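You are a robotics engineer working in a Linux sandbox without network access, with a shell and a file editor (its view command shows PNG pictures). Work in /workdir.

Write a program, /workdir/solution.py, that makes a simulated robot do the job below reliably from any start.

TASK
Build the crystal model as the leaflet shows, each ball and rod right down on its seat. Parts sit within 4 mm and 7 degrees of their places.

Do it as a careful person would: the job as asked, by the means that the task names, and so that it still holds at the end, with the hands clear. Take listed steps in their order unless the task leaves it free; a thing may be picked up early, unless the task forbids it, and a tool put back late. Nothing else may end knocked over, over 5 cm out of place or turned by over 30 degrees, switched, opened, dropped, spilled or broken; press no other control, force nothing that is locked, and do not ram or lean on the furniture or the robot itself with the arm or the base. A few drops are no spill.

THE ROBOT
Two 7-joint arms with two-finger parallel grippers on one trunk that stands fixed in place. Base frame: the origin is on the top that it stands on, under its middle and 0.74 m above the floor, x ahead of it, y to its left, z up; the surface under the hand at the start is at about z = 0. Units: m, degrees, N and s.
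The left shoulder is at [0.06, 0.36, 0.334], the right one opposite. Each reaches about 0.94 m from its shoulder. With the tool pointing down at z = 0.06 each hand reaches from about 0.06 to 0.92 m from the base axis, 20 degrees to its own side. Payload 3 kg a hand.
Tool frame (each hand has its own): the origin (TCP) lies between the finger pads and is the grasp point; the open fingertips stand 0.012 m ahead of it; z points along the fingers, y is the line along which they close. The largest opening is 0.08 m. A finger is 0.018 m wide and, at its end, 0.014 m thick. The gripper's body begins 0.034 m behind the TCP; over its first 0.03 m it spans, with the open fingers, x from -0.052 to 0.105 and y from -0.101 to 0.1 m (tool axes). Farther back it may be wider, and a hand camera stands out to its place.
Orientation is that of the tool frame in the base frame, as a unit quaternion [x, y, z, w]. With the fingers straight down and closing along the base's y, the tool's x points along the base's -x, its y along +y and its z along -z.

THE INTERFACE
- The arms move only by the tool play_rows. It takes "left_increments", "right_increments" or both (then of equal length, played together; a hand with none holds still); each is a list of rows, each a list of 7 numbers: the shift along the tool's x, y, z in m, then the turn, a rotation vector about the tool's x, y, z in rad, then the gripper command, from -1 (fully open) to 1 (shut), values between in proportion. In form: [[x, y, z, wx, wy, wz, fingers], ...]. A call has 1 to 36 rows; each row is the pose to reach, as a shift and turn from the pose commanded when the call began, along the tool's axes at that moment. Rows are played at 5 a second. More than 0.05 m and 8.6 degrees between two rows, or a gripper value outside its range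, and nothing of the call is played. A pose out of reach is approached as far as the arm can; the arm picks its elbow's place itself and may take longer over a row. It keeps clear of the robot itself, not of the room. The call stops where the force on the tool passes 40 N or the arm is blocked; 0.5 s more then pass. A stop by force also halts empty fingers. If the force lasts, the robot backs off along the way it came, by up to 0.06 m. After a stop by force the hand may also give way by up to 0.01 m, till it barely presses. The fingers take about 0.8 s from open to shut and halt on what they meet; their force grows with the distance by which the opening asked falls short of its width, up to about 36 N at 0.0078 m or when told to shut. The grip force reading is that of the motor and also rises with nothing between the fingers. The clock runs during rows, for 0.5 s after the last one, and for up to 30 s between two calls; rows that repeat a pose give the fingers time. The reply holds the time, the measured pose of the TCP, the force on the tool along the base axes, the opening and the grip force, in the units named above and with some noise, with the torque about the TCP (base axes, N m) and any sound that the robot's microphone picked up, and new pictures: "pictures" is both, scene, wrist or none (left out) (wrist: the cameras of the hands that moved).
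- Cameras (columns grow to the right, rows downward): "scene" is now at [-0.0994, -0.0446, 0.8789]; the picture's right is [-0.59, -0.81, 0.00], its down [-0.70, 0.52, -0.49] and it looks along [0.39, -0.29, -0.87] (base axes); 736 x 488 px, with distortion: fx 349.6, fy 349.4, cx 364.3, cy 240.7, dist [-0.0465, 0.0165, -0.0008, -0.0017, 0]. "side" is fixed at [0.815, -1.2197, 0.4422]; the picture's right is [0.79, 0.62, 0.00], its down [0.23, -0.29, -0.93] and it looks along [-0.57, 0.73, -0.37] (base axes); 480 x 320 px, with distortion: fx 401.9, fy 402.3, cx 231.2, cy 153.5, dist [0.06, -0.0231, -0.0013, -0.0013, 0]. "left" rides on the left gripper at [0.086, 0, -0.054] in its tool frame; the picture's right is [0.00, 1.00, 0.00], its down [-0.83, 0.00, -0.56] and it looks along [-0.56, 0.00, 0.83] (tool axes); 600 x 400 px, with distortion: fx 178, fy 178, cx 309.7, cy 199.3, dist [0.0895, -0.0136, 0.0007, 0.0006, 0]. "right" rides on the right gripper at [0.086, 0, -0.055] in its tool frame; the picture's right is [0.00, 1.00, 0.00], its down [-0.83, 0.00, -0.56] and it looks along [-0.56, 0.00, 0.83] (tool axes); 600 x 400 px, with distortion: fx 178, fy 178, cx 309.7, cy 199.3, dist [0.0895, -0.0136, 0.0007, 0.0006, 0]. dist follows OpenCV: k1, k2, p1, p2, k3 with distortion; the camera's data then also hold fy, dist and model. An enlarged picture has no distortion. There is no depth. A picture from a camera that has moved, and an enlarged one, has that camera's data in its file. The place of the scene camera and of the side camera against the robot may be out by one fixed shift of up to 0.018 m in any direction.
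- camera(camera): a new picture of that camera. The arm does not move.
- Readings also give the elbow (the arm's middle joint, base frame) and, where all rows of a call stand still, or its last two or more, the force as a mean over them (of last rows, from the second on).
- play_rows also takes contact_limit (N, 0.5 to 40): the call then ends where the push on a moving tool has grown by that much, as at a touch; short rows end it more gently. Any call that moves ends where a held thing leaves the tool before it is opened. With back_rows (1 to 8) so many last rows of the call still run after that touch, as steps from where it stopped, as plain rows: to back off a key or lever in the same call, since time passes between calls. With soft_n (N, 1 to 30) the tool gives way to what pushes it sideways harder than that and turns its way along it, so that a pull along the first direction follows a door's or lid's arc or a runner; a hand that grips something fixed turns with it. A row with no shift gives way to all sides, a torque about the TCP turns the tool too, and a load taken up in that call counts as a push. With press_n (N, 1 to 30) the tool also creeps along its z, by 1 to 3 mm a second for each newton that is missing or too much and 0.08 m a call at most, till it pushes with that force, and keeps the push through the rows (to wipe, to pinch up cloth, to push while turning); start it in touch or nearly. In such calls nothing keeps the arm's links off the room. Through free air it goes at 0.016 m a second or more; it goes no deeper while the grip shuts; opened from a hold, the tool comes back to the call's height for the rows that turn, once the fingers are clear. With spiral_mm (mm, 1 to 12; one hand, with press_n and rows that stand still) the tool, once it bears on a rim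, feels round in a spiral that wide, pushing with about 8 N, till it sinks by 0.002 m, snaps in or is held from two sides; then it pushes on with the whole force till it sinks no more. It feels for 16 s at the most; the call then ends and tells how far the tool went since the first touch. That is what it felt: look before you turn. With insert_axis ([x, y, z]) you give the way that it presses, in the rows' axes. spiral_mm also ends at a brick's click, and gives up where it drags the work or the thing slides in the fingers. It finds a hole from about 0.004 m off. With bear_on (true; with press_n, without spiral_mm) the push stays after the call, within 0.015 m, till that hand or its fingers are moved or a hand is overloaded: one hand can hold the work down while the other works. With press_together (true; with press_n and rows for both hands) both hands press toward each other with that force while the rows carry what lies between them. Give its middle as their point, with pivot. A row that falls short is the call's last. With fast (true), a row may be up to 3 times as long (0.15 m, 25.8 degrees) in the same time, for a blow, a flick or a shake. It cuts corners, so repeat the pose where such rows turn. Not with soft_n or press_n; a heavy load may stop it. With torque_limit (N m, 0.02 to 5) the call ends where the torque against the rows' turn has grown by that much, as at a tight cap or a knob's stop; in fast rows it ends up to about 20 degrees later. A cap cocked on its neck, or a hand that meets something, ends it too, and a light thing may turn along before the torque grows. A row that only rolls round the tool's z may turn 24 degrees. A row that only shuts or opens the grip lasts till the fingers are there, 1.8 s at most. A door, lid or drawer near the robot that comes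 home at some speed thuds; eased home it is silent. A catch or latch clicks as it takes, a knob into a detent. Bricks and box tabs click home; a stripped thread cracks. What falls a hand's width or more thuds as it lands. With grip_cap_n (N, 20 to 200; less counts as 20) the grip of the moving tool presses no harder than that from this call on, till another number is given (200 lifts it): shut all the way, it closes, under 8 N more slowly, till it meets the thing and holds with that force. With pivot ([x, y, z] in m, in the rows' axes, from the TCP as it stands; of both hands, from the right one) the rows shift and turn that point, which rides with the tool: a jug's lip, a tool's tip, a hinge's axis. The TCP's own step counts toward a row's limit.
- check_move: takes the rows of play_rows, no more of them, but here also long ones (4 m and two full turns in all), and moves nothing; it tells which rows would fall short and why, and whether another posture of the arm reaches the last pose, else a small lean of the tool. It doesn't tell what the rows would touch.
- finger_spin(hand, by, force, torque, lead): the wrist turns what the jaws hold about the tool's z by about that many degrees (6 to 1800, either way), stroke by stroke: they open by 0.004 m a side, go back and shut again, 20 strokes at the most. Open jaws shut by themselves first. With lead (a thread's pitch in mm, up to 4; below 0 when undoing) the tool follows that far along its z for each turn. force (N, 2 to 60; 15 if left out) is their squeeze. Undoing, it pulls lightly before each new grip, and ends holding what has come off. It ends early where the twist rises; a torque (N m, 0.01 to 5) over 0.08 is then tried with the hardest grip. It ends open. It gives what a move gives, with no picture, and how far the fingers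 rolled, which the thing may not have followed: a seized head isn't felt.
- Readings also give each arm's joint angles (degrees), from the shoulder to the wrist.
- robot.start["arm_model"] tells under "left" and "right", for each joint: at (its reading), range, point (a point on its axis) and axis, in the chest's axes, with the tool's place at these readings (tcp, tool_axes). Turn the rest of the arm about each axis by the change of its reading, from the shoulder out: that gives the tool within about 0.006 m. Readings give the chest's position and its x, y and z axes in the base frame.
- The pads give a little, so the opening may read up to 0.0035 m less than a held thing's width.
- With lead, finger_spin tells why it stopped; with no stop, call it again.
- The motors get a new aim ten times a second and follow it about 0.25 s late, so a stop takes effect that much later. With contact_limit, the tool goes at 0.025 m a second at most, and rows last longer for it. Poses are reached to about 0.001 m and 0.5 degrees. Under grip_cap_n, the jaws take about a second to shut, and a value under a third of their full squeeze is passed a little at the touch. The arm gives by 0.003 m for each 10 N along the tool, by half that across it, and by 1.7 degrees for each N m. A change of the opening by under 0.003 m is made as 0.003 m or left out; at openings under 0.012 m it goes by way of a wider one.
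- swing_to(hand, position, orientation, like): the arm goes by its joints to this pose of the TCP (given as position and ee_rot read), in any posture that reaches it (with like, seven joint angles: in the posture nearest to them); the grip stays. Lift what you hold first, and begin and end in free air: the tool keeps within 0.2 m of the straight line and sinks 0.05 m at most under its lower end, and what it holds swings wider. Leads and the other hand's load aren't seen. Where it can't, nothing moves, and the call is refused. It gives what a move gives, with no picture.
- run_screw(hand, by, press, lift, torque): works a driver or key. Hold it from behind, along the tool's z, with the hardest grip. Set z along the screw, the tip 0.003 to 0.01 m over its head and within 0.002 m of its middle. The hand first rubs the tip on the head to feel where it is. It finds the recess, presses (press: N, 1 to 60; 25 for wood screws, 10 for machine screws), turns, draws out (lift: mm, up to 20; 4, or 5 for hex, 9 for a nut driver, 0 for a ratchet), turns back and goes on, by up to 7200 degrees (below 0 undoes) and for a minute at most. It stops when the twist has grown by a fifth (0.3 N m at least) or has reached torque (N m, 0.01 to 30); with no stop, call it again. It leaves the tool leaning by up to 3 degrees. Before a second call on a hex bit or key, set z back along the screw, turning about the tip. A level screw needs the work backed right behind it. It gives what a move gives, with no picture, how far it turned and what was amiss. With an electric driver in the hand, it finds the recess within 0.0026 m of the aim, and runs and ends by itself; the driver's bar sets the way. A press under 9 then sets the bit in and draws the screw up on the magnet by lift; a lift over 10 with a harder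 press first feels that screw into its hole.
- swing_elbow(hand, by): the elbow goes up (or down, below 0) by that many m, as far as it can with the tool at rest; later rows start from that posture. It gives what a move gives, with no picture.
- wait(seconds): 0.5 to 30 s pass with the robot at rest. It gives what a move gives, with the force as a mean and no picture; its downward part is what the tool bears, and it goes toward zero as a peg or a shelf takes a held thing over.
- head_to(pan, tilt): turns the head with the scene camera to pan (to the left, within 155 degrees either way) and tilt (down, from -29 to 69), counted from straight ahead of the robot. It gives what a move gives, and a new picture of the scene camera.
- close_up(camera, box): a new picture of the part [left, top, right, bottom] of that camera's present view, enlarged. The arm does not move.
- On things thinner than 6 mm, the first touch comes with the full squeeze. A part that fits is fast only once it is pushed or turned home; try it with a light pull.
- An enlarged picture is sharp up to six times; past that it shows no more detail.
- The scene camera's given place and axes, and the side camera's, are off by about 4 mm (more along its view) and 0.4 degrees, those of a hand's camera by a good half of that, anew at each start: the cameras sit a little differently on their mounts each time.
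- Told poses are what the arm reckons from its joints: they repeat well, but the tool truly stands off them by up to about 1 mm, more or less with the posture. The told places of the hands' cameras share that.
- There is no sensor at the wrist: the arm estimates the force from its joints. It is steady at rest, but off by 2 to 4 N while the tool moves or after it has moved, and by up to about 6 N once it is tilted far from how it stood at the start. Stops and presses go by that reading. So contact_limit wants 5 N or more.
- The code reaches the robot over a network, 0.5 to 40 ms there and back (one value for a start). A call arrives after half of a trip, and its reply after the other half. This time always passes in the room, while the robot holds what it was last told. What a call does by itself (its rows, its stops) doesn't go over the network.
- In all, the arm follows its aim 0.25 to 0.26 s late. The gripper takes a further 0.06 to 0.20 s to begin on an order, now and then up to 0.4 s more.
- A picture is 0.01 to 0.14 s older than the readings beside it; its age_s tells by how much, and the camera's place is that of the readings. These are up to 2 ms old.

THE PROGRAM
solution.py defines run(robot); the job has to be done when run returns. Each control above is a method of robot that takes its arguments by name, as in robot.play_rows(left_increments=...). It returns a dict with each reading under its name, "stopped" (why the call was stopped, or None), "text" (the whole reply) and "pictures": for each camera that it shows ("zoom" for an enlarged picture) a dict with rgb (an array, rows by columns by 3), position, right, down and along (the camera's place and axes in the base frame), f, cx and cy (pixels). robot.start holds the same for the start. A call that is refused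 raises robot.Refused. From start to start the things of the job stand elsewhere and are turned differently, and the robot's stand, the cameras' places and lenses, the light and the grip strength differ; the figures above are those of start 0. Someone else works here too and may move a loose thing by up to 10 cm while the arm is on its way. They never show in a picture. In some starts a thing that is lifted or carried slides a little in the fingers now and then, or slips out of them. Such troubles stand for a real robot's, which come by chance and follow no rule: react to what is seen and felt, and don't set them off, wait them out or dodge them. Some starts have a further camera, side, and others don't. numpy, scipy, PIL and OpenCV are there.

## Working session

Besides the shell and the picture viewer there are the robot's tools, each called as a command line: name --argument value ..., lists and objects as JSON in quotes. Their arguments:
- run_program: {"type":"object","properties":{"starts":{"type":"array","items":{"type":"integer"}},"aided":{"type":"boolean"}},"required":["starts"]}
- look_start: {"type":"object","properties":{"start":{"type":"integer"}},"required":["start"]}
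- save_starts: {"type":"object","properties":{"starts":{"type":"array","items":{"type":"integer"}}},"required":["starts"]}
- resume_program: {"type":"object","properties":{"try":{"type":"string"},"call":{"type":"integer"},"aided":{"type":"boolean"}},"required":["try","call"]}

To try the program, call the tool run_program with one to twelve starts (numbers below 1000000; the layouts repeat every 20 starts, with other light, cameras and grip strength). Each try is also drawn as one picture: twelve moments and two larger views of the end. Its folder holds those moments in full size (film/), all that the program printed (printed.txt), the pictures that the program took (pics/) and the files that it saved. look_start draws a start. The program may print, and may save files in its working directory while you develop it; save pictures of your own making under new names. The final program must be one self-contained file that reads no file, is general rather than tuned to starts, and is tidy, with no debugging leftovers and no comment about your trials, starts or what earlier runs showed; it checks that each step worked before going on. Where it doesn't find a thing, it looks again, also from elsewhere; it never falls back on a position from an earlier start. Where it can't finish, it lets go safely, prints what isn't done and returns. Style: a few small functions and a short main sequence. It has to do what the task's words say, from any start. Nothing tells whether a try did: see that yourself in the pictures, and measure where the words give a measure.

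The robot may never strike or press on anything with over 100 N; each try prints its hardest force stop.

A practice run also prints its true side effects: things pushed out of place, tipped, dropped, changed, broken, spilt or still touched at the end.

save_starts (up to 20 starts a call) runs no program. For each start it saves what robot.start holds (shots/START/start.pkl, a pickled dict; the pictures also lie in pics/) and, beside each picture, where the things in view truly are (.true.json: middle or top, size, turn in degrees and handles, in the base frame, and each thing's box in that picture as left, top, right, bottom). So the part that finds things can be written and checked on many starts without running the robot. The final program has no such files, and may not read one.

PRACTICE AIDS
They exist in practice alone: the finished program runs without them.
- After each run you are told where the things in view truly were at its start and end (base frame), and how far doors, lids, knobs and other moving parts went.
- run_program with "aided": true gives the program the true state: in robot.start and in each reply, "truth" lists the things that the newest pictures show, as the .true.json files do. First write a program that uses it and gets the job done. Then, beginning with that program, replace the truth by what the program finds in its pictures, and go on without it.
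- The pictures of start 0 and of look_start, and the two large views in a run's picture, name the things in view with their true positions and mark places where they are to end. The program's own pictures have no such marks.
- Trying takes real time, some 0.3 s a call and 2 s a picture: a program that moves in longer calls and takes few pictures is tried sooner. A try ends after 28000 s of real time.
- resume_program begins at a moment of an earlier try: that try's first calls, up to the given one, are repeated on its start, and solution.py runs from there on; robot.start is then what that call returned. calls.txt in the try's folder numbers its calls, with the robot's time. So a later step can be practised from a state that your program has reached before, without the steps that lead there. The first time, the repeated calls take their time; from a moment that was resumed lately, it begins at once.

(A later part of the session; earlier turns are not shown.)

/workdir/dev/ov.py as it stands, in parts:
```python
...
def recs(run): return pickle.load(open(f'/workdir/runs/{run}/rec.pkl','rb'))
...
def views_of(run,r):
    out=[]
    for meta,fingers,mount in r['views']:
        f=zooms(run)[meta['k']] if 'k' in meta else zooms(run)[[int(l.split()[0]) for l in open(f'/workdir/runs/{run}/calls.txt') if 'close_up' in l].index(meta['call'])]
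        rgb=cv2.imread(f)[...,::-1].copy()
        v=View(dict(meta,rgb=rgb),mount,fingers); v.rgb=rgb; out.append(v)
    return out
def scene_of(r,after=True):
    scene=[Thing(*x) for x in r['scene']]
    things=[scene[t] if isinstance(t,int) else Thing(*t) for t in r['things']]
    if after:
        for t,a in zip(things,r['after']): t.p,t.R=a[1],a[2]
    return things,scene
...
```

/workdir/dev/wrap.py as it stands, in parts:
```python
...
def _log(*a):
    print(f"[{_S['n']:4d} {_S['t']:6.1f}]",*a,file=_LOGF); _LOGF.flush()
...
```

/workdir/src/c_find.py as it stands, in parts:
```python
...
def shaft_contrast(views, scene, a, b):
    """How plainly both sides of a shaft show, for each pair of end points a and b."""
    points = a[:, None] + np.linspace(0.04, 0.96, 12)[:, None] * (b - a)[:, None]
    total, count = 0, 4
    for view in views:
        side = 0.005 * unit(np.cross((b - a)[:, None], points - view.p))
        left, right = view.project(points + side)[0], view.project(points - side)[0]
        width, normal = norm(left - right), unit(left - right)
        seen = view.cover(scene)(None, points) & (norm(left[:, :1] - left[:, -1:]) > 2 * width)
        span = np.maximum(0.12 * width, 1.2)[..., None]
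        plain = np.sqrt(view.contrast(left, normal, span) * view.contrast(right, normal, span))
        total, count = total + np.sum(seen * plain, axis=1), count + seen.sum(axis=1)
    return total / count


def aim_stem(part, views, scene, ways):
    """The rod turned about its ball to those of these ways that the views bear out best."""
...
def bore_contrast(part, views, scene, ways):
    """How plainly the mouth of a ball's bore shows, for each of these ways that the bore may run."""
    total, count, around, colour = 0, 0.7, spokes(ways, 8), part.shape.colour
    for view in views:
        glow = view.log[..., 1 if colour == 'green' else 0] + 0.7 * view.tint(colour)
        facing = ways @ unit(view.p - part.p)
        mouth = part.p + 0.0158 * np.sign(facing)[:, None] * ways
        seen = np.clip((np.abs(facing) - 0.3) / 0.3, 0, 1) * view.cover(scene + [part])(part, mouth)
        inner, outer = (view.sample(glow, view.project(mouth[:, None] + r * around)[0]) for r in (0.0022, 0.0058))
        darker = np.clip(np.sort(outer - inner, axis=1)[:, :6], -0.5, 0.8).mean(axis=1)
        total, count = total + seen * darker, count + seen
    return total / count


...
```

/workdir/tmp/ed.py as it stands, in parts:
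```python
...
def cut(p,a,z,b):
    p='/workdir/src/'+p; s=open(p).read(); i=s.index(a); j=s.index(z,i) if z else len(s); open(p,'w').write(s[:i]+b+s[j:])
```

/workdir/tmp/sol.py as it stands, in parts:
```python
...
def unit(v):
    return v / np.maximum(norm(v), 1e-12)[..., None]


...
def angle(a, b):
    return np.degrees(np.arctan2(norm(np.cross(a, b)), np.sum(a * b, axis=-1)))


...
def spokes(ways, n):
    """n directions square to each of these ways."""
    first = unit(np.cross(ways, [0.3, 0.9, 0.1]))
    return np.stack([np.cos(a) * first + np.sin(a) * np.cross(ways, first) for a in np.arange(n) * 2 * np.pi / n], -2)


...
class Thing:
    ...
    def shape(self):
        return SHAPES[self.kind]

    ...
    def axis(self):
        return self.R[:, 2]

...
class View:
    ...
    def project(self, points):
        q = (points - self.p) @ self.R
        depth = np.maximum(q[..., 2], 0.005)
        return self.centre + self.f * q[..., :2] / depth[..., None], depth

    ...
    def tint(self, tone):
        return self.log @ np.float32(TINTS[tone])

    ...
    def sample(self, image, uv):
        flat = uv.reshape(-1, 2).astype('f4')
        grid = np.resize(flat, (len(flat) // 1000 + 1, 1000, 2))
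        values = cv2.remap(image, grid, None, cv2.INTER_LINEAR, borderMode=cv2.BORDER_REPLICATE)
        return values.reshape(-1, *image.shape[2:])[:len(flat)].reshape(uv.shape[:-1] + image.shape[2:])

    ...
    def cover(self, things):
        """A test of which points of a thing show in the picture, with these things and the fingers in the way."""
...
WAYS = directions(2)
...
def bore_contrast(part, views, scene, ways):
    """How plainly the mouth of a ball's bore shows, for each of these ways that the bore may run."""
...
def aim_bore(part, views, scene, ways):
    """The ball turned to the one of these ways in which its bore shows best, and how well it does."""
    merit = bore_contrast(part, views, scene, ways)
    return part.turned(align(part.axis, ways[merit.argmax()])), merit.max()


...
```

```bash
cd /workdir; cat dev/wrap.py; cat dev/sum.py; cat dev/ov.py; cat dev/mk.sh; ls runs | tail -30; df -h /workdir | tail -1
```

```text
# ================= development wrapper =================
import pickle as _pk, time as _tm, sys as _sys, os as _os, traceback as _tb
_LOGF=open('log.txt','w'); _REC=[]; _S={'n':0,'t':0,'truth':[],'fit':0}
def _log(*a):
    print(f"[{_S['n']:4d} {_S['t']:6.1f}]",*a,file=_LOGF); _LOGF.flush()
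def _mm(v): return '('+' '.join(f'{x*1e3:.1f}' for x in v)+')'
class _Robot:
    def __init__(s,r): s._r=r; s.start=r.start; s.Refused=r.Refused
    def __getattr__(s,name):
        f=getattr(s._r,name)
        def g(**k):
            _S['n']+=1
            try: r=f(**k)
            except s._r.Refused as e:
                _log('REFUSED',name,e); raise
            if 'clock' in r: _S['t']=r['clock']
            if r.get('truth'): _S['truth']=r['truth']
            extra=[l[:160] for l in r['text'].split('\n') if l and not l.startswith(('left_','right_','chest','head','clock','right joints allow','stopped in'))]
            if name in ('swing_elbow','swing_to') or name=='play_rows' and 'right_increments' in k:
                err=''
                if 'goal' in _S:
                    (p,R),ld=_S.pop('goal'); p1,R1=np.array(r['right_position']),Rot.from_quat(r['right_ee_rot']).as_matrix(); tip=ld.at([0,0,-ld.shape.foot]) if ld else np.zeros(3)
                    err='err '+_mm(p1-p)+(' tip '+_mm(p1+R1@tip-p-R@tip) if ld else '')
                _log('  play' if name=='play_rows' else '  '+name,len(k.get('right_increments',())),k.get('contact_limit',''),_mm(r['right_position']),err,'F',r['right_force'],'gap',r['right_finger_gap'],'q',np.round(r['right_joint angles']).astype(int),'elb',np.round(r['right_elbow'],2),(r['stopped'] or '')[:70],extra or '')
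            elif name=='check_move' and 'every row is in reach' not in r['text']: _log('  check',r['text'][:260].replace('\n',' '))
            elif name=='close_up': r['pictures']['zoom']['call']=_S['n']
            return r
        return g
_P0=Arm.play
def _play(s,poses,**k):
    _S['goal']=poses[-1],s.load; return _P0(s,poses,**k)
Arm.play=_play
_V0=View.__init__
def _vinit(s,picture,mount,fingers=()):
    _V0(s,picture,mount,fingers); s.meta={k:v for k,v in picture.items() if k!='rgb'}; s.mount=mount
View.__init__=_vinit
def _pack(t): return (t.kind,t.p.copy(),t.R.copy())
def _truth(t):
    key={'base':'base','frame':'frame','stemmed ball':'stemmed'}.get(t.kind,t.kind); c=t.at([0,0,{'base':.018,'stemmed ball':-.0415}.get(t.kind,0)])
    T=[x for x in _S['truth'] if key in x['name'] and (t.kind!='red ball' or 'stemmed' not in x['name']) and norm(np.array(x['centre'])-c)<.025]
    return f"true-est {_mm(np.array(T[0]['centre'])-c)} tilt {T[0]['tilt']}" if T else ''
_fit0=fit
def fit(things,views,scene,shift,twist,reach=0.003,axes=np.eye(3),mount=None,near=None):
    who=_sys._getframe(1).f_code.co_name; b=things[0].copy()
    rec=dict(who=who,n=_S['n'],things=[scene.index(t) if t in scene else _pack(t) for t in things],scene=[_pack(t) for t in scene],views=[(v.meta,v.fingers,v.mount.copy()) for v in views],args=(shift,twist,reach,axes,None,near))
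    s=_fit0(things,views,scene,shift,twist,reach,axes,mount,near); t=things[0]
    rec['after']=[_pack(x) for x in things]; rec['share']=s
    if who=='match': who='spot_load' if _sys._getframe(2).f_code.co_name=='spot_load' else ''; rec['who']=who
    if who in ('calibrate','spot_load','spot_part','spot_seat','put'):
        _REC.append(rec); _log(f'#{len(_REC)-1}',who+'*'*(near is not None),t.kind,f'share {s:.2f} d',_mm((t.p-b.p)@axes),'rot',np.round(np.degrees(Rot.from_matrix(t.R@b.R.T).as_rotvec())@axes,1),f'tilt {angle(t.axis,UP):.1f}',_truth(t))
    return s
def _wrap(name,after=None):
    f=globals()[name]
    def g(*a,**k):
        t=_tm.process_time()
        try: r=f(*a,**k)
        except Trouble as e:
            _log('TROUBLE in',name,':',e); raise
        if after: after(a,r,_tm.process_time()-t)
        return r
    globals()[name]=g
def _keep(who,views,things):
    _REC.append(dict(who=who,n=_S['n'],views=[(v.meta,v.fingers,v.mount.copy()) for v in views],scene=[_pack(x) for x in things],things=[],after=[])); return f'#{len(_REC)-1}'
def _desc(x): return f'{x.kind} {_mm(x.p)} tilt {angle(x.axis,UP):.0f} head {heading(x.axis):.0f} {_truth(x)}'
def _stock(a,r,t):
    b=a[0]; _log(_keep('stock',a[1],b.things),f'STOCK cpu {t:.1f} mount',_mm(b.arm.mount),'missing',{k:missing(b,k) for k in OPENING if missing(b,k)},'built',len(b.built),[_desc(x) for x in b.loose if angle(x.axis,UP)>2])
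_wrap('take_stock',_stock)
_id0=identify
def identify(ball,views,scene):
    r=_id0(ball,views,scene)
    if _sys._getframe(1).f_code.co_name=='second_look': _log(_keep('second',views,scene+[r]*bool(r)),'SECOND',r and _desc(r))
    return r
_wrap('find_shafts',lambda a,r,t:_log(_keep('shafts',a[0],a[1]+[x for _,x in r[:1]]),f'SHAFTS cpu {t:.1f}',[f'{s:.2f} '+_desc(x)[11:] for s,x in r[:4]]))
_wrap('slips',lambda a,r,t:_log(_keep('slips',a[2],a[0].things+[a[1]]),'SEARCH',a[1].kind))
import json as _js
_START=_os.getcwd().rsplit('start',1)[-1]; _SAB=_js.load(open('/workdir/dev/sab.json')).get(_START,[]); _CNT={}
def _took(a,r,t):
    b=a[0]; arm=b.arm; k=arm.load.kind; _CNT[k]=_CNT.get(k,0)+1; ax=arm.load.axis
    _log(f'TOOK {k} cpu {t:.1f} posture',np.round(posture(*arm.pose),2),'load',_mm(arm.load.p),f'tilt {np.degrees(np.arctan2(ax[0],-ax[2])):.0f} roll {np.degrees(np.arcsin(ax[1])):.0f}')
    for kind,n,d,tilt in _SAB:
        if kind==k and n==_CNT[k]:
            p,R=arm.pose; arm.move([(p+np.array(d),R@turn('y',tilt))],0.01); arm.load=None; arm.grip(OPENING[k]); _log('SABOTAGE',k); raise Trouble('practice drop')
_wrap('take',_took)
_wrap('put',lambda a,r,t:_log(f'PUT {a[1].kind} {len(a[0].built)} cpu {t:.1f} posture',np.round(posture(*a[0].arm.pose),2)))
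_wrap('press_home',lambda a,r,t:_log(f'  short {r*1e3:.1f}'))
for _n in ('carry','survey'): _wrap(_n)
_run0=run
def run(robot):
    np.set_printoptions(suppress=True,linewidth=200)
    try: _run0(_Robot(robot))
    except Exception:
        _log(_tb.format_exc()); raise
    finally: _log(f'END cpu {_tm.process_time():.0f}'); _pk.dump(_REC,open('rec.pkl','wb'))
# compact summary of runs: sum.py NNN [starts]
import sys,glob,re
for d in sorted(glob.glob(f'/workdir/runs/{sys.argv[1]}_start*'),key=lambda d:int(d.rsplit('start')[-1])):
    if sys.argv[2:] and d.rsplit('start')[-1] not in sys.argv[2:]: continue
    out=[];sh=[]
    for l in open(d+'/log.txt'):
        h,l=l[:13],l[14:].strip()
        if l.startswith('short'): sh.append(l.split()[1])
        elif l.startswith('PUT'):
            k=l.split()[1][:2]; out.append(k+('('+','.join(sh)+')' if len(sh)>1 or float(sh[0])>2.5 else '')); sh=[]
        elif 'STOCK' in l:
            m=l.split('missing')[1]
            out.append('|S' if m.startswith(' {} ') and m.endswith('[]') else '\n   '+l.split()[0]+' S'+m+'\n  ')
        elif 'SEARCH' in l: out.append('?'+l.split()[0])
        elif l.startswith('swing_elbow'): out.append('^')
        elif re.search('TROUBLE|SECOND|SHAFTS|SABOTAGE|REFUSED|Error|END',l): out.append('\n   '+h+' '+('('+','.join(sh)+') ' if sh else '')+l[:260]+'\n  '); sh=[]
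    T=open(d+'/log.txt').read(); E=[float(x) for x in re.findall(r'elb \[ *(-?[\d.]+)',T)]
    print(d.split('/')[-1],'elb',min(E),set(re.findall(r"'([^']*leant on[^']*)'",T)) or '',re.sub(r'\n\s*\n','\n',' '.join(out)).rstrip())
# usage: ov.py RUN COLS WIDTH idx... [-g gain] : overlay of fits (after) on their views
import sys; sys.path.insert(0,'/workdir/dev')
from vis import *
def recs(run): return pickle.load(open(f'/workdir/runs/{run}/rec.pkl','rb'))
import os
def zooms(run): return sorted(glob.glob(f'/workdir/runs/{run}/pics/*_zoom.png'),key=lambda f:int(os.path.basename(f).split('_')[0]))
def views_of(run,r):
    out=[]
    for meta,fingers,mount in r['views']:
        f=zooms(run)[meta['k']] if 'k' in meta else zooms(run)[[int(l.split()[0]) for l in open(f'/workdir/runs/{run}/calls.txt') if 'close_up' in l].index(meta['call'])]
        rgb=cv2.imread(f)[...,::-1].copy()
        v=View(dict(meta,rgb=rgb),mount,fingers); v.rgb=rgb; out.append(v)
    return out
def scene_of(r,after=True):
    scene=[Thing(*x) for x in r['scene']]
    things=[scene[t] if isinstance(t,int) else Thing(*t) for t in r['things']]
    if after:
        for t,a in zip(things,r['after']): t.p,t.R=a[1],a[2]
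    return things,scene
if __name__=='__main__':
    a=sys.argv[1:]; gain=1; raw='-r' in a
    if raw: a.remove('-r')
    if '-g' in a: i=a.index('-g'); gain=float(a[i+1]); del a[i:i+2]
    run,cols,w=a[0],int(a[1]),int(a[2]); R=recs(run); ims=[]
    for s in a[3:]:
        i,_,sel=s.partition(':'); r=R[int(i)]; things,scene=scene_of(r); V=views_of(run,r)
        if sel: V=[V[int(k)] for k in sel.split(',')]
        for v in V:
            im=draw(v,[] if raw else (things or [t for t in scene if t.kind!='leaflet']),scene,gain=gain)
            cv2.putText(im,f"#{i} {r['who']}",(8,30),0,1,(0,255,255),2); ims.append(im)
    mont(ims,cols,w=w)
#!/bin/bash
cd /workdir; cat src/*.py > solution.py; [ "$1" = clean ] || cat dev/wrap.py >> solution.py; python3 -m py_compile solution.py && wc -l solution.py
012_start17
012_start18
012_start19
013_start13
013_start5
014_start11
014_start17
014_start18
014_start5
014_start6
014_start7
015_start11
015_start6
015_start7
016_start6
017_start0
017_start1
017_start11
017_start12
017_start2
017_start3
017_start7
017_start9
018_start0
018_start1
018_start11
018_start15
018_start19
018_start7
019_start19
/dev/vda        252G  4.6G   77G   6% /
```

```bash
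cd /workdir; python3 dev/sum.py 018 0 11; sed -n 1,60p runs/018_start0/log.txt
```

```text
018_start0 elb -0.1  |S ?#6 ?#10 ?#14 ?#18 ?#22 ?#25 
   [  78  101.4] (12.2,3.9) TROUBLE in put : the green ball has swung in the fingers
   |S ?#29 ?#32 ?#36 ?#40 gr ?#45 ?#48 ?#52 ?#56 re gr 
   [ 186  227.6] TROUBLE in take : the green ball slipped out of the fingers
   |S 
   [ 228  296.3] TROUBLE in put : a pose was out of reach
   #73 S {} built 3 ['stemmed ball (298.4 -200.2 121.7) tilt 59 head -87 ']
   [ 261  357.6] #74 SECOND stemmed ball (300.9 -200.7 117.4) tilt 0 head 0
   ?#81 gr ?#86 ?#89 ?#93 ?#97 gr ce 
   [ 357  464.0] TROUBLE in take : the stemmed ball is not where it was
   |S st 
   [ 440  572.7] TROUBLE in press_home : a pose was out of reach
   [ 440  572.7] TROUBLE in put : a pose was out of reach
   |S 
   [ 483  630.4] TROUBLE in press_home : a pose was out of reach
   [ 483  630.4] TROUBLE in put : a pose was out of reach
   |S 
   [ 530  691.2] (0.7) TROUBLE in put : the stemmed ball had to be set down on the way
   |S 
   [ 582  770.9] TROUBLE in press_home : a pose was out of reach
   [ 582  770.9] TROUBLE in put : a pose was out of reach
   |S 
   [ 625  830.1] TROUBLE in press_home : a pose was out of reach
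   [ 625  830.1] TROUBLE in put : a pose was out of reach
   |S 
   [ 672  890.9] (0.3) TROUBLE in put : the stemmed ball had to be set down on the way
   |S 
   [ 724  968.6] TROUBLE in press_home : a pose was out of reach
   [ 724  968.6] TROUBLE in put : a pose was out of reach
   |S 
   [ 767 1027.3] TROUBLE in press_home : a pose was out of reach
   [ 767 1027.3] TROUBLE in put : a pose was out of reach
   |S 
   [ 814 1090.5] (0.6) TROUBLE in put : the stemmed ball had to be set down on the way
   |S st st st co co co co ?#275 ?#278 ?#282 fr ?#290 ?#294 ?#298 gr ?#303 ?#306 ?#310 ?#314 re ?#324 gr gr gr |S 
   [1287 1628.1] END cpu 214
018_start11 elb -0.07  |S gr ?#13 ?#16 ?#20 ?#24 re ?#29 ?#36 gr ?#41 ?#44 ?#48 ?#52 gr ?#62 gr ce st st st st co co co co fr gr ?#173 ?#176 ?#180 ?#184 re ?#189 ?#196 gr ?#202 ?#208 gr ?#218 gr |S 
   [ 642  662.9] END cpu 81
[   2    5.9]   play 11  (459.6 -529.8 380.1) err (-0.4 0.2 0.1) F [-0.6, 2.2, 0.3] gap 0.0799 q [ -8 -11 -11 121  -8  88 -17] elb [ 0.08 -0.38  0.66]  
[   3    7.5]   swing_to 0  (459.5 -529.9 380.1)  F [-0.7, 1.3, -0.4] gap 0.0799 q [-38 -11  17 121  -4  87 -21] elb [ 0.09 -0.35  0.66]  
[   5   11.9]   play 19  (351.8 -130.2 385.6) err (1.0 0.0 1.0) F [0.7, 1.8, -0.1] gap 0.0799 q [-14 -34  39 134  26  89  14] elb [-0.05 -0.28  0.63]  
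[   9   15.3]   play 13  (410.0 -335.7 367.0) err (0.1 -0.5 0.5) F [0.3, 1.6, 0.4] gap 0.0799 q [-26 -23  25 132   8  92  -5] elb [ 0.03 -0.3   0.65]  
[  13   18.6]   play 13  (351.7 -540.0 385.1) err (0.9 0.2 0.5) F [0.8, 1.0, -0.2] gap 0.0799 q [-36 -31   7 139  -4  84 -30] elb [-0.01 -0.3   0.65]  
[  17   21.9]   play 13  (409.7 -745.3 366.8) err (-0.2 -0.1 0.3) F [-0.4, 1.2, 0.3] gap 0.0799 q [-42   4   0 106 -15  87 -39] elb [ 0.14 -0.43  0.64]  
[  21   25.2]   play 13  (350.5 -950.2 384.9) err (-0.3 0.0 0.3) F [0.6, 1.1, 0.5] gap 0.0799 q [-56  24  -5  78 -11  86 -59] elb [ 0.17 -0.53  0.59]  
[  25   33.5]   play 29  (224.7 -659.4 291.2) err (1.1 0.4 -0.5) F [0.0, 0.4, -0.2] gap 0.0799 q [-56 -18 -13 142  12  81  28] elb [ 0.03 -0.35  0.66]  
[  28   38.3]   play 21  (428.7 -618.6 257.7) err (-0.4 -0.0 -0.5) F [-1.0, 0.9, -0.1] gap 0.0799 q [-36  14   2 111   0  96   0] elb [ 0.19 -0.45  0.62]  
[  31   43.2]   play 21  (381.1 -387.9 291.3) err (-0.1 -0.4 -0.4) F [0.6, 1.3, 0.3] gap 0.0799 q [-17 -24  21 147 -11  79 -35] elb [ 0.02 -0.32  0.66]  
[  32   43.2] #0 calibrate base share 0.92 d (2.9 -3.6 0.3) rot [0.  0.  0.2] tilt 0.0 true-est (-0.8 -1.4 -1.5) tilt 0
[  32   43.2] #1 calibrate base share 0.92 d (0.0 -0.0 0.1) rot [0. 0. 0.] tilt 0.0 true-est (-0.8 -1.4 -1.6) tilt 0
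[  32   43.2] #2 STOCK cpu 14.8 mount (-1.0 1.0 0.3 -3.8 -3.5 -5.9) missing {} built 0 []
[  34   69.3]   play 36  (342.9 -829.9 103.5) err (1.1 0.4 0.6) F [-0.2, 0.5, -0.4] gap 0.05 q [-61  39  -9  98  35  84  25] elb [ 0.18 -0.6   0.53]  
[  35   71.3]   play 7  (298.7 -883.2 80.5) err (-0.3 -0.3 -0.3) F [0.4, 0.9, -0.5] gap 0.05 q [-68  43 -11  96  44  81  29] elb [ 0.15 -0.62  0.51]  
[  36   71.3] #3 spot_part green ball share 0.83 d (-2.1 -2.0 0.7) rot [ 0. -0.  0.] tilt 0.0 true-est (0.3 2.3 -1.1) tilt 0
[  37   72.5]   play 3  (295.9 -884.3 56.2) err (-1.0 0.6 -0.2) F [-0.4, 1.0, -0.6] gap 0.05 q [-68  46 -11  95  45  80  28] elb [ 0.15 -0.63  0.5 ]  
[  38   74.2]   play 6 10 (298.0 -885.2 31.7) err (1.1 -0.3 0.3) F [-0.4, 0.3, -1.3] gap 0.05 q [-68  50 -10  93  45  79  27] elb [ 0.16 -0.64  0.48]  
[  39   76.1]   play 2  (297.9 -885.2 31.8) err (-0.1 0.0 0.1) F [-0.4, 0.3, -1.3] gap 0.0363 q [-68  50 -10  93  45  79  27] elb [ 0.16 -0.64  0.48]  
[  40   78.0]   play 7  (297.9 -884.8 82.1) err (0.0 0.4 0.3) tip (-0.0 0.4 0.3) F [-0.1, 0.1, -2.0] gap 0.0363 q [-68  44 -11  95  44  82  29] elb [ 0.15 -0.62  0.51]  
[  40   78.0] TOOK green ball cpu 2.1 posture [  0.58 -65.61   0.08 -64.4    0.     0.84  -0.  ] load (-0.5 0.0 7.9) tilt 48 roll -0
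[  41   78.0] #4 spot_load green ball share 0.77 d (1.3 -0.0 -1.3) rot [0.1 0.6 0.2] tilt 0.7 true-est (0.6 1.6 -3.2) tilt 0
[  43   84.5]   play 29  (183.9 -438.7 97.8) err (-0.4 -0.5 -0.2) tip (-0.3 -0.5 -0.2) F [-0.3, 1.4, 0.8] gap 0.0355 q [-39  -3   3 169   4  62   0] elb [ 0.11 -0.4   0.65]  
[  44   84.5] #5 spot_load green ball share 0.71 d (0.4 0.9 1.2) rot [-0.1  0.6 -0.1] tilt 0.6 true-est (-1.4 -0.2 -3.3) tilt 3
[  45   84.5] #6 SEARCH green ball
[  46   84.5] #7 spot_load green ball share 0.70 d (1.2 0.1 -1.2) rot [ 1.3 -0.1  2. ] tilt 6.7 true-est (-1.5 -0.2 -3.2) tilt 3
[  48   84.5] #8 spot_seat base share 1.00 d (0.4 -0.7 -0.0) rot [ 0.   0.  -0.1] tilt 0.0 true-est (-1.1 -0.7 -1.5) tilt 0
[  49   87.4]   play 8 14 (185.4 -440.0 70.5) err (0.3 0.1 -0.1) tip (0.3 0.1 -0.1) F [-0.6, 0.5, 1.6] gap 0.0355 q [-39   4   3 168   4  55   1] elb [ 0.14 -0.42  0.64]  
[  50   87.4] #9 spot_load green ball share 0.66 d (0.1 -0.0 -0.6) rot [-0.2 -0.7 -0.1] tilt 0.7 true-est (-2.2 0.5 -3.4) tilt 4
[  51   87.4] #10 SEARCH green ball
[  52   87.4] #11 spot_load green ball share 0.75 d (1.6 0.0 -1.7) rot [ 0.9 -4.6  0.5] tilt 6.6 true-est (-2.2 0.3 -3.5) tilt 4
[  54   87.4] #12 spot_seat base share 0.99 d (-0.2 -0.4 -0.0) rot [ 0.   0.  -0.1] tilt 0.0 true-est (-0.9 -0.2 -1.5) tilt 0
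[  55   89.3]   play 4 14 (185.1 -439.7 60.6) err (0.4 0.5 -0.4) tip (0.4 0.4 -0.4) F [-0.3, 0.2, 2.2] gap 0.0355 q [-39   6   3 167   3  53   1] elb [ 0.15 -0.43  0.64]  
[  56   90.5]   play 10 12 (184.8 -439.5 58.2) err (0.1 0.7 22.2) tip (0.1 0.7 22.2) F [0.3, 1.1, 1.8] gap 0.0355 q [-39   7   3 167   4  53   1] elb [ 0.16 -0.43  0.64] stopped in row 3 (right hand): the force on the tool changed by as muc 
[  56   90.5]   short 12.2
[  57   92.1]   play 5  (184.5 -440.3 82.9) err (-0.2 -0.1 -0.1) tip (-0.2 -0.1 -0.1) F [0.3, 1.1, 0.4] gap 0.0355 q [-39   1   3 168   4  58   1] elb [ 0.13 -0.41  0.65]  
[  58   92.1] #13 spot_load green ball share 0.66 d (0.2 0.1 0.1) rot [0. 0. 0.] tilt 0.1 true-est (-2.2 -0.4 -2.9) tilt 4
[  59   92.1] #14 SEARCH green ball
[  60   92.1] #15 spot_load green ball share 0.68 d (1.3 0.1 -1.5) rot [ 0.6 -0.2  0.9] tilt 7.8 true-est (-2.2 -0.5 -2.8) tilt 4
[  62   92.1] #16 spot_seat base share 0.97 d (0.0 0.0 -0.0) rot [0. 0. 0.] tilt 0.0 true-est (-0.9 -0.3 -1.5) tilt 0
[  63   94.1]   play 4 14 (184.1 -440.2 70.0) err (0.4 -0.8 0.1) tip (0.3 -0.9 0.1) F [-0.9, 0.6, 1.2] gap 0.0355 q [-38   4   3 168   3  56   2] elb [ 0.14 -0.42  0.64]  
[  64   94.1] #17 spot_load green ball share 0.69 d (0.1 0.0 0.0) rot [-0.  -0.3 -0. ] tilt 0.4 true-est (-1.7 -0.6 -3.1) tilt 4
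[  65   94.1] #18 SEARCH green ball
[  66   94.1] #19 spot_load green ball share 0.69 d (1.5 0.0 -1.7) rot [-0.6 -2.9 -1.4] tilt 7.4 true-est (-1.7 0.4 -3.1) tilt 4
[  68   94.1] #20 spot_seat base share 0.98 d (-0.2 -0.0 0.0) rot [0. 0. 0.] tilt 0.0 true-est (-0.7 -0.2 -1.5) tilt 0
[  69   96.1]   play 4 14 (183.4 -438.8 61.1) err (-0.2 0.7 0.3) tip (-0.1 0.7 0.2) F [-1.6, 1.1, 2.0] gap 0.0355 q [-38   6   2 168   4  54   1] elb [ 0.15 -0.43  0.64]  
[  70   98.0]   play 10 12 (184.7 -440.0 48.6) err (1.1 -0.5 12.8) tip (1.2 -0.4 12.8) F [2.3, 0.3, 2.9] gap 0.0355 q [-38  10   2 166   4  51   1] elb [ 0.17 -0.44  0.63] stopped in row 7 (right hand): the force on the tool changed by as muc 
[  71   99.2]   play 6 24 (184.6 -440.1 48.5) err (1.0 -0.6 12.7) tip (1.1 -0.4 12.7) F [1.6, 0.0, 3.6] gap 0.0355 q [-38  10   2 166   4  52   0] elb [ 0.17 -0.44  0.63] stopped in row 4 (right hand): the force on the tool changed by as muc 
[  72   99.2] #21 spot_load green ball share 0.70 d (-0.4 -0.4 0.5) rot [-0.2 -0.5 -0.2] tilt 0.7 true-est (-1.9 0.5 -3.1) tilt 4
[  73   99.2] #22 SEARCH green ball
[  74   99.2] #23 spot_load green ball share 0.71 d (1.3 0.0 -1.2) rot [-0.2 -2.2 -0.4] tilt 7.8 true-est (-1.9 0.5 -2.6) tilt 4
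[  74   99.2]   short 3.9
[  75  101.4]   play 6  (182.5 -437.7 82.4) err (-1.1 1.8 -0.4) tip (-1.2 1.7 -0.4) F [0.3, 1.2, 0.7] gap 0.0355 q [-38   1   2 168   3  58   2] elb [ 0.13 -0.41  0.65]  
[  76  101.4] #24 spot_load green ball share 0.66 d (0.3 0.2 -0.9) rot [0.1 0.2 0.2] tilt 8.8 true-est (-2.3 0.3 -3.3) tilt 5
[  77  101.4] #25 SEARCH green ball
[  78  101.4] #26 spot_load green ball share 0.68 d (1.2 0.0 -1.4) rot [-0.1  2.1  0.1] tilt 8.1 true-est (-2.3 -0.6 -3.5) tilt 5
[  78  101.4] TROUBLE in put : the green ball has swung in the fingers
[  79  103.6]   play 6  (182.0 -438.2 142.9) err (-0.5 -0.5 0.5) tip (-0.5 -0.5 0.5) F [-0.3, 0.3, 0.6] gap 0.0355 q [-38 -14   2 169   3  73   2] elb [ 0.06 -0.36  0.66]  
[  81  110.0]   play 29  (286.2 -110.7 384.3) err (-0.4 -0.5 -0.3) tip (-0.3 -0.5 -0.3) F [-1.0, 0.4, -1.2] gap 0.0355 q [  0 -41  34 140  27  90  21] elb [-0.1  -0.31  0.62]  
[  85  113.4]   play 13  (345.1 -314.5 366.9) err (-0.6 0.7 0.4) tip (-0.5 0.7 0.5) F [0.3, 1.9, 0.9] gap 0.0355 q [-12 -34  16 142   8  94  -1] elb [-0.04 -0.32  0.64]  
```

```bash
cd /workdir; cat dev/vis.py | head -40; cat > tmp/t30.py <<'EOF'
import sys; sys.path.insert(0,'/workdir/dev')
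from ov import *
for run in sys.argv[1:]:
    R=recs(run); out=[]
    for i,r in enumerate(R):
        if r['who']!='spot_load': continue
        things,scene=scene_of(r); t=things[0]
        if t.kind not in('green ball','red ball'): continue
        V=views_of(run,r)
        pl=bore_contrast(t,V,[s for s in scene if s is not t],t.axis[None])[0]
        ways=WAYS[angle(WAYS,t.axis)<50]
        b,m=aim_bore(t,V,[s for s in scene if s is not t],ways)
        out.append(f"#{i}{t.kind[0]} s{r['share']:.2f} p{pl:.2f} best{m:.2f}@{angle(b.axis,t.axis):.0f} f{abs(t.axis@unit(V[0].p-t.p)):.2f}")
    print(run,' | '.join(out[:int(18)]))
EOF
python3 tmp/t30.py 018_start0 018_start11 018_start1 017_start2
```

```text
import sys,pickle,glob,time,numpy as np,cv2,json
np.set_printoptions(precision=4,suppress=True,linewidth=170)
src=''.join(open(f).read() for f in sorted(glob.glob('/workdir/src/*.py')))
open('/workdir/tmp/sol.py','w').write(src)
sys.path.insert(0,'/workdir/tmp')
from sol import *
def load(d): return {n:(p,s) for n,p,s in pickle.load(open(d+'/log.pkl','rb'))}
def mkview(p,s,mount=np.zeros(6)):
    R=Rot.from_quat(s['right_ee_rot']).as_matrix(); P=np.array(s['right_position'])
    v=View(p,mount,[P+block(*b)@R.T for b in hand_boxes(s['right_finger_gap'])[:5]]); v.rgb=p['rgb']; return v
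def draw(v,things,scene=None,sc=2,gain=1,color=(255,0,255),im=None):
    if im is None: im=cv2.resize(np.clip((v.root**2)[...,::-1]*gain,0,255).astype('u1'),None,fx=sc,fy=sc,interpolation=cv2.INTER_CUBIC)
    seen=v.cover(things if scene is None else scene)
    for t in things:
        for q in v.project(outline(v,t,seen)[:,:3])[0]: cv2.circle(im,tuple(np.round(((q+.5)*sc-.5)*16).astype(int)),12,color,-1,cv2.LINE_AA,4)
    return im
def mont(ims,cols,out='/workdir/tmp/a.png',w=None):
    H,W=ims[0].shape[:2]
    if w: H=int(H*w/W); W=w
    ims=[cv2.resize(i,(W,H),interpolation=cv2.INTER_AREA) for i in ims]
    while len(ims)%cols: ims.append(ims[0]*0)
    cv2.imwrite(out,np.vstack([np.hstack(ims[r:r+cols]) for r in range(0,len(ims),cols)]))
def truth(k,name=None):
    T=pickle.load(open(f'/workdir/sv/{k}/log.pkl','rb'))[0][2]['truth']
    return [t for t in T if name is None or name in t['name']]
018_start0 #4g s0.77 p0.33 best0.36@5 f0.99 | #5g s0.71 p0.22 best0.26@3 f0.99 | #7g s0.70 p0.21 best0.26@5 f0.99 | #9g s0.66 p0.46 best0.47@3 f0.99 | #11g s0.75 p0.47 best0.47@3 f1.00 | #13g s0.66 p0.35 best0.42@4 f0.99 | #15g s0.68 p0.31 best0.42@8 f0.99 | #17g s0.69 p0.45 best0.47@4 f1.00 | #19g s0.69 p0.46 best0.47@4 f0.99 | #21g s0.70 p0.17 best0.31@7 f1.00 | #23g s0.71 p0.28 best0.32@2 f0.99 | #24g s0.66 p0.31 best0.43@8 f0.99 | #26g s0.68 p0.30 best0.43@8 f0.99 | #28g s0.59 p0.08 best0.15@6 f0.99 | #30g s0.67 p0.01 best0.15@8 f0.98 | #31g s0.64 p0.27 best0.28@2 f0.99 | #33g s0.66 p0.24 best0.29@6 f0.99 | #35g s0.73 p0.47 best0.47@2 f0.99
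018_start11 #4g s0.90 p0.18 best0.25@6 f0.81 | #5g s0.94 p0.20 best0.26@5 f0.82 | #7g s0.98 p0.16 best0.21@5 f0.82 | #9g s0.96 p0.19 best0.25@5 f0.81 | #12r s0.83 p-0.20 best0.04@24 f0.53 | #14r s0.90 p-0.16 best0.03@25 f0.51 | #15r s0.91 p-0.18 best0.02@22 f0.51 | #17r s0.92 p-0.17 best0.01@20 f0.51 | #19r s0.94 p-0.17 best0.02@20 f0.51 | #21r s0.92 p-0.16 best0.02@20 f0.51 | #23r s0.91 p-0.18 best0.01@20 f0.50 | #25r s0.92 p-0.18 best0.01@23 f0.49 | #28g s0.83 p0.11 best0.20@5 f0.74 | #30g s0.84 p0.12 best0.19@5 f0.74 | #31g s0.96 p0.10 best0.17@5 f0.75 | #33g s0.98 p0.16 best0.23@5 f0.75 | #35g s0.91 p0.13 best0.20@5 f0.75 | #37g s0.92 p0.14 best0.20@5 f0.75Traceback (most recent call last):
  File "/workdir/tmp/t30.py", line 9, in <module>
    V=views_of(run,r)
  File "/workdir/dev/ov.py", line 10, in views_of
    f=zooms(run)[meta['k']] if 'k' in meta else zooms(run)[[int(l.split()[0]) for l in open(f'/workdir/runs/{run}/calls.txt') if 'close_up' in l].index(meta['call'])]
                                                           ~~~~~~~~~~~~~~~~~~~~~~~~~~~~~~~~~~~~~~~~~~~~~~~~~~~~~~~~~~~~~~~~~~~~~~~~~~~~~~~~~~~~~~~~~~~~^^^^^^^^^^^^^^
ValueError: 118 is not in list
```

```bash
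cd /workdir; python3 dev/ov.py 018_start0 3 500 4 5 7 9 11 21 
```

```text
(no output)
```

View /workdir/tmp/a.png

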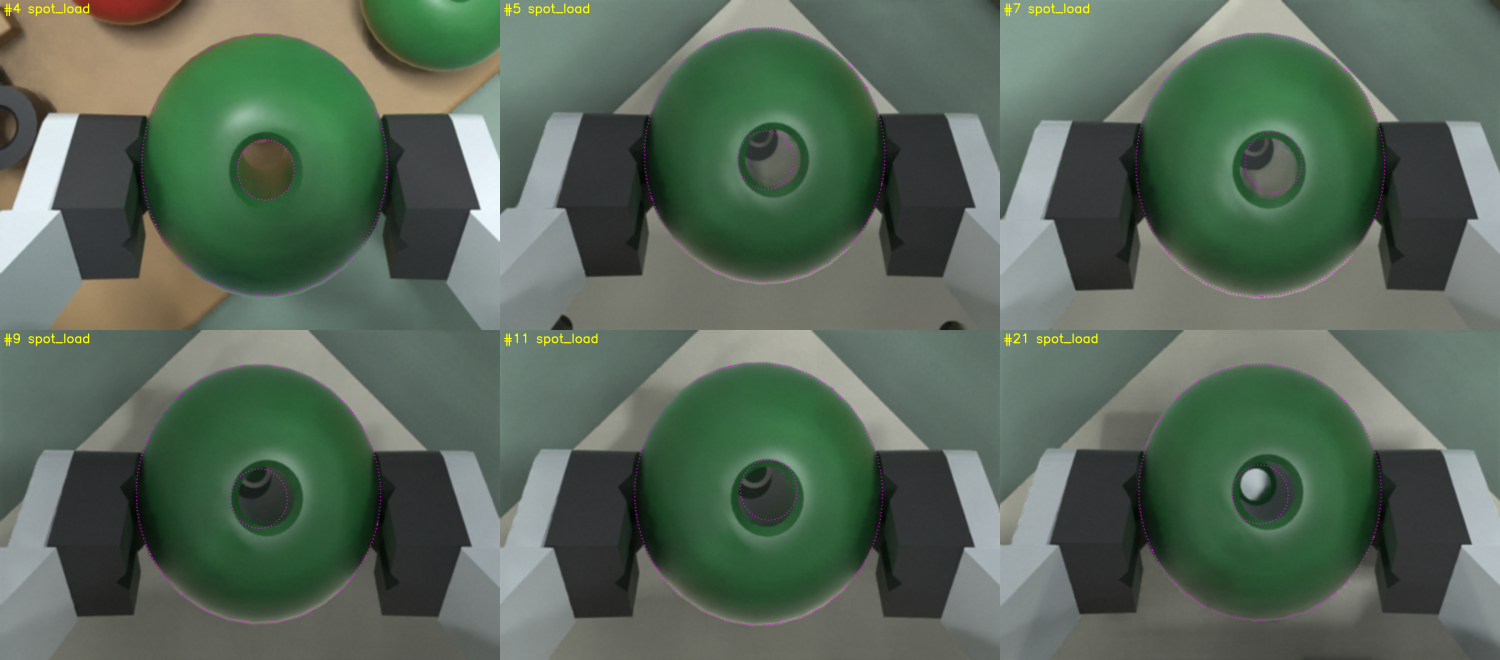

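```bash
cd /workdir; sed -n 108,122p runs/018_start1/calls.txt | cut -c1-150; python3 dev/ov.py 018_start11 3 500 4 12 14 19 28 33; cp tmp/a.png tmp/b.png;  python3 dev/ov.py 018_start0 3 500 4 5 7 9 11 21
```

```text
108 183.9 s play_rows
109 184.0 s close_up
110 190.2 s play_rows
111 190.4 s check_move
112 198.2 s play_rows
113 201.6 s play_rows
114 201.6 s close_up
115 201.9 s close_up
116 202.0 s close_up
117 202.3 s close_up
118 202.5 s check_move
119 210.2 s play_rows
120 212.5 s play_rows
121 212.6 s close_up
122 212.6 s close_up
```

View /workdir/tmp/b.png

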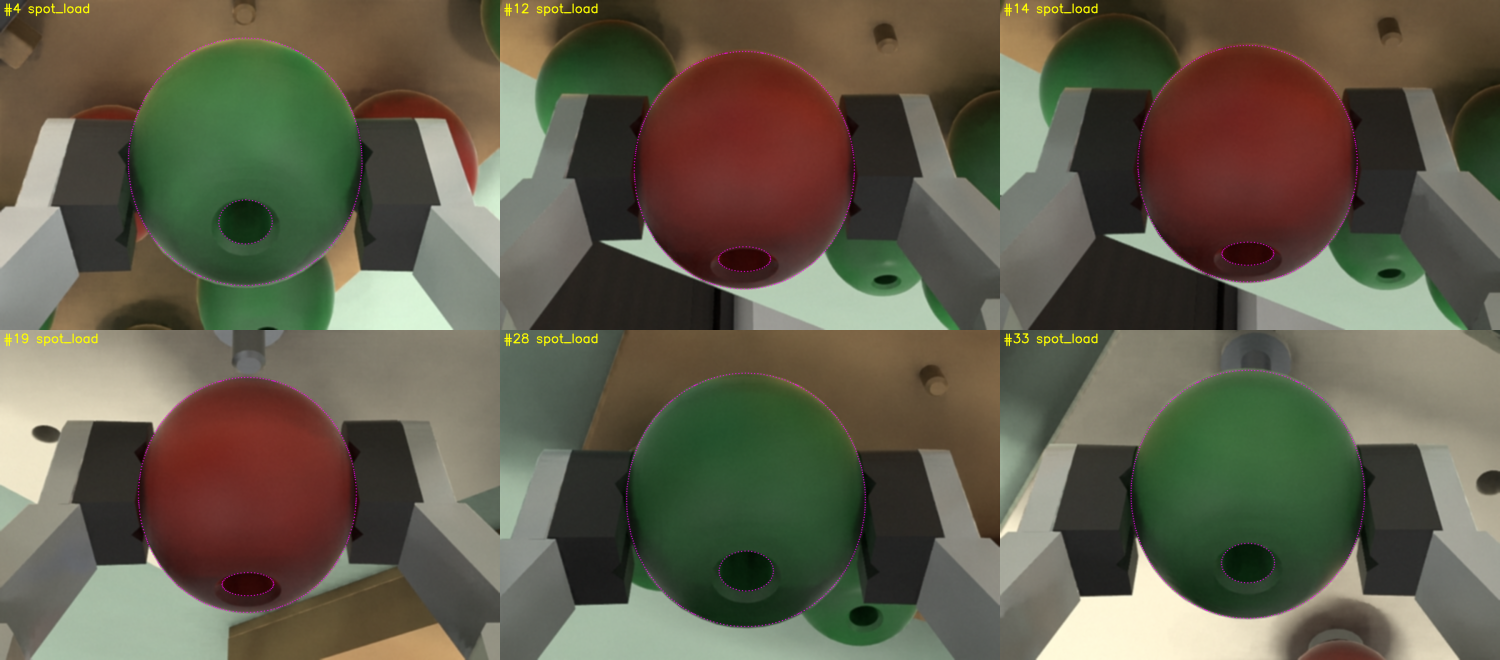

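```bash
cd /workdir/tmp; cat ed.py; cat > e1.py <<'EOF'
from ed import *
cut('c_find.py',"    total, count, around, colour = 0, 0.7","    return total / count\n\n\ndef aim_bore",'''    total, count, around, colour = 0, 0.7, spokes(ways, 8), part.shape.colour
    for view in views:
        glow = np.dstack([view.log[..., 1 if colour == 'green' else 0], view.tint(colour)])
        facing = ways @ unit(view.p - part.p)
        mouth = part.p + 0.0158 * np.sign(facing)[:, None] * ways
        seen = np.clip((np.abs(facing) - 0.3) / 0.3, 0, 1) * view.cover(scene + [part])(part, mouth)
        inner, outer = (view.sample(glow, view.project(mouth[:, None] + r * around)[0]) for r in (0.0022, 0.0058))
        darker, paler = np.moveaxis(outer - inner, -1, 0)
        plain = np.clip(np.sort(darker + 0.7 * np.maximum(paler, 0), axis=1)[:, :6], -0.5, 0.8).mean(axis=1)
        total, count = total + seen * plain, count + seen
''')
EOF
python3 e1.py; cd ..; sed -n '/^def bore_contrast/,/^def aim_bore/p' src/c_find.py
python3 - <<'EOF'
import re
s=open('/workdir/dev/wrap.py').read()
s=s.replace("_log('REFUSED',name,e); raise","_log('REFUSED',name,e); _S['n']-=1; raise")
open('/workdir/dev/wrap.py','w').write(s)
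EOF
python3 tmp/t30.py 018_start0 018_start11 017_start2; cat tmp/t17.py; ls tmp/*.py
```

```text
def sub(p,a,b):
    p='/workdir/src/'+p; s=open(p).read(); assert s.count(a)==1,(p,a,s.count(a)); open(p,'w').write(s.replace(a,b))
def cut(p,a,z,b):
    p='/workdir/src/'+p; s=open(p).read(); i=s.index(a); j=s.index(z,i) if z else len(s); open(p,'w').write(s[:i]+b+s[j:])
def bore_contrast(part, views, scene, ways):
    """How plainly the mouth of a ball's bore shows, for each of these ways that the bore may run."""
    total, count, around, colour = 0, 0.7, spokes(ways, 8), part.shape.colour
    for view in views:
        glow = np.dstack([view.log[..., 1 if colour == 'green' else 0], view.tint(colour)])
        facing = ways @ unit(view.p - part.p)
        mouth = part.p + 0.0158 * np.sign(facing)[:, None] * ways
        seen = np.clip((np.abs(facing) - 0.3) / 0.3, 0, 1) * view.cover(scene + [part])(part, mouth)
        inner, outer = (view.sample(glow, view.project(mouth[:, None] + r * around)[0]) for r in (0.0022, 0.0058))
        darker, paler = np.moveaxis(outer - inner, -1, 0)
        plain = np.clip(np.sort(darker + 0.7 * np.maximum(paler, 0), axis=1)[:, :6], -0.5, 0.8).mean(axis=1)
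        total, count = total + seen * plain, count + seen
    return total / count


def aim_bore(part, views, scene, ways):
018_start0 #4g s0.77 p0.33 best0.36@5 f0.99 | #5g s0.71 p0.22 best0.26@3 f0.99 | #7g s0.70 p0.21 best0.26@5 f0.99 | #9g s0.66 p0.46 best0.47@3 f0.99 | #11g s0.75 p0.47 best0.47@3 f1.00 | #13g s0.66 p0.35 best0.42@4 f0.99 | #15g s0.68 p0.31 best0.42@8 f0.99 | #17g s0.69 p0.45 best0.47@4 f1.00 | #19g s0.69 p0.46 best0.47@4 f0.99 | #21g s0.70 p0.18 best0.32@8 f1.00 | #23g s0.71 p0.31 best0.32@3 f0.99 | #24g s0.66 p0.31 best0.43@8 f0.99 | #26g s0.68 p0.30 best0.43@8 f0.99 | #28g s0.59 p0.08 best0.16@6 f0.99 | #30g s0.67 p0.01 best0.16@11 f0.98 | #31g s0.64 p0.27 best0.28@4 f0.99 | #33g s0.66 p0.24 best0.29@5 f0.99 | #35g s0.73 p0.47 best0.47@2 f0.99
018_start11 #4g s0.90 p0.33 best0.41@5 f0.81 | #5g s0.94 p0.40 best0.44@5 f0.82 | #7g s0.98 p0.38 best0.43@4 f0.82 | #9g s0.96 p0.38 best0.43@5 f0.81 | #12r s0.83 p0.15 best0.19@4 f0.53 | #14r s0.90 p0.15 best0.19@6 f0.51 | #15r s0.91 p0.17 best0.22@5 f0.51 | #17r s0.92 p0.18 best0.24@5 f0.51 | #19r s0.94 p0.17 best0.23@4 f0.51 | #21r s0.92 p0.17 best0.22@4 f0.51 | #23r s0.91 p0.16 best0.21@4 f0.50 | #25r s0.92 p0.16 best0.20@3 f0.49 | #28g s0.83 p0.30 best0.41@5 f0.74 | #30g s0.84 p0.30 best0.41@5 f0.74 | #31g s0.96 p0.30 best0.39@4 f0.75 | #33g s0.98 p0.34 best0.41@5 f0.75 | #35g s0.91 p0.32 best0.40@5 f0.75 | #37g s0.92 p0.32 best0.40@5 f0.75
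017_start2 #4g s0.98 p0.39 best0.47@6 f0.86 | #5g s0.96 p0.45 best0.45@2 f0.86 | #7g s0.96 p0.41 best0.44@5 f0.86 | #9g s0.94 p0.37 best0.40@6 f0.86 | #12g s0.93 p0.26 best0.33@4 f0.56 | #13g s0.93 p0.32 best0.34@4 f0.55 | #15g s0.92 p0.31 best0.35@4 f0.55 | #17g s0.85 p0.29 best0.32@4 f0.53 | #20r s0.85 p0.14 best0.18@4 f0.52 | #21r s0.94 p0.17 best0.23@4 f0.51 | #23r s0.93 p0.19 best0.21@5 f0.50 | #25r s0.92 p0.15 best0.17@2 f0.47 | #28g s0.91 p0.31 best0.35@4 f0.56 | #29g s0.92 p0.32 best0.35@4 f0.55 | #31g s0.95 p0.30 best0.33@4 f0.55 | #33g s0.86 p0.30 best0.34@4 f0.53 | #36g s0.97 p0.35 best0.40@4 f0.55 | #37g s0.95 p0.28 best0.35@4 f0.56
# offline stock-taking on recorded surveys, with shares
import sys; sys.path.insert(0,'dev')
from ov import *
import sol
from collections import defaultdict
S=defaultdict(list); f0=sol.fit
def fit(things,*a,**k):
    s=f0(things,*a,**k); S[sys._getframe(1).f_code.co_name.strip('<>')+':'+sys._getframe(2).f_code.co_name+':'+things[0].kind].append(round(float(s),2)); return s
sol.fit=fit
class A:
    def held(s): return []
for arg in sys.argv[1:]:
    run,i=arg.split(':'); r=recs(run)[int(i)]; V=views_of(run,r); old=scene_of(r)[1]; b=Bench(A()); S.clear()
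    b.plates={t.kind:t for t in old if t.shape.box is not None}
    b.built={s:b.goal(s) for st in LEAFLET for s in st if any(t.kind==s.kind and norm(t.p-b.goal(s).p)<1e-5 for t in old)}; n=len(b.built)
    t=time.time(); take_stock(b,V)
    print(arg,f'{time.time()-t:.1f}s built {n}->{len(b.built)}','missing',{k:missing(b,k) for k in OPENING if missing(b,k)},[(x.kind,(x.p*1e3).round().tolist(),round(angle(x.axis,UP))) for x in b.loose if angle(x.axis,UP)>2])
    if os.environ.get('V'):
        for k,v in S.items(): print('    ',k,sorted(v)[::-1][:14])
tmp/cal.py
tmp/e1.py
tmp/ed.py
tmp/k1.py
tmp/k2.py
tmp/k3.py
tmp/m.py
tmp/sol.py
tmp/t1.py
tmp/t10.py
tmp/t11.py
tmp/t12.py
tmp/t13.py
tmp/t14.py
tmp/t15.py
tmp/t16.py
tmp/t17.py
tmp/t18.py
tmp/t19.py
tmp/t2.py
tmp/t20.py
tmp/t21.py
tmp/t3.py
tmp/t30.py
tmp/t4.py
tmp/t5.py
tmp/t6.py
tmp/t7.py
tmp/t8.py
tmp/t9.py
```

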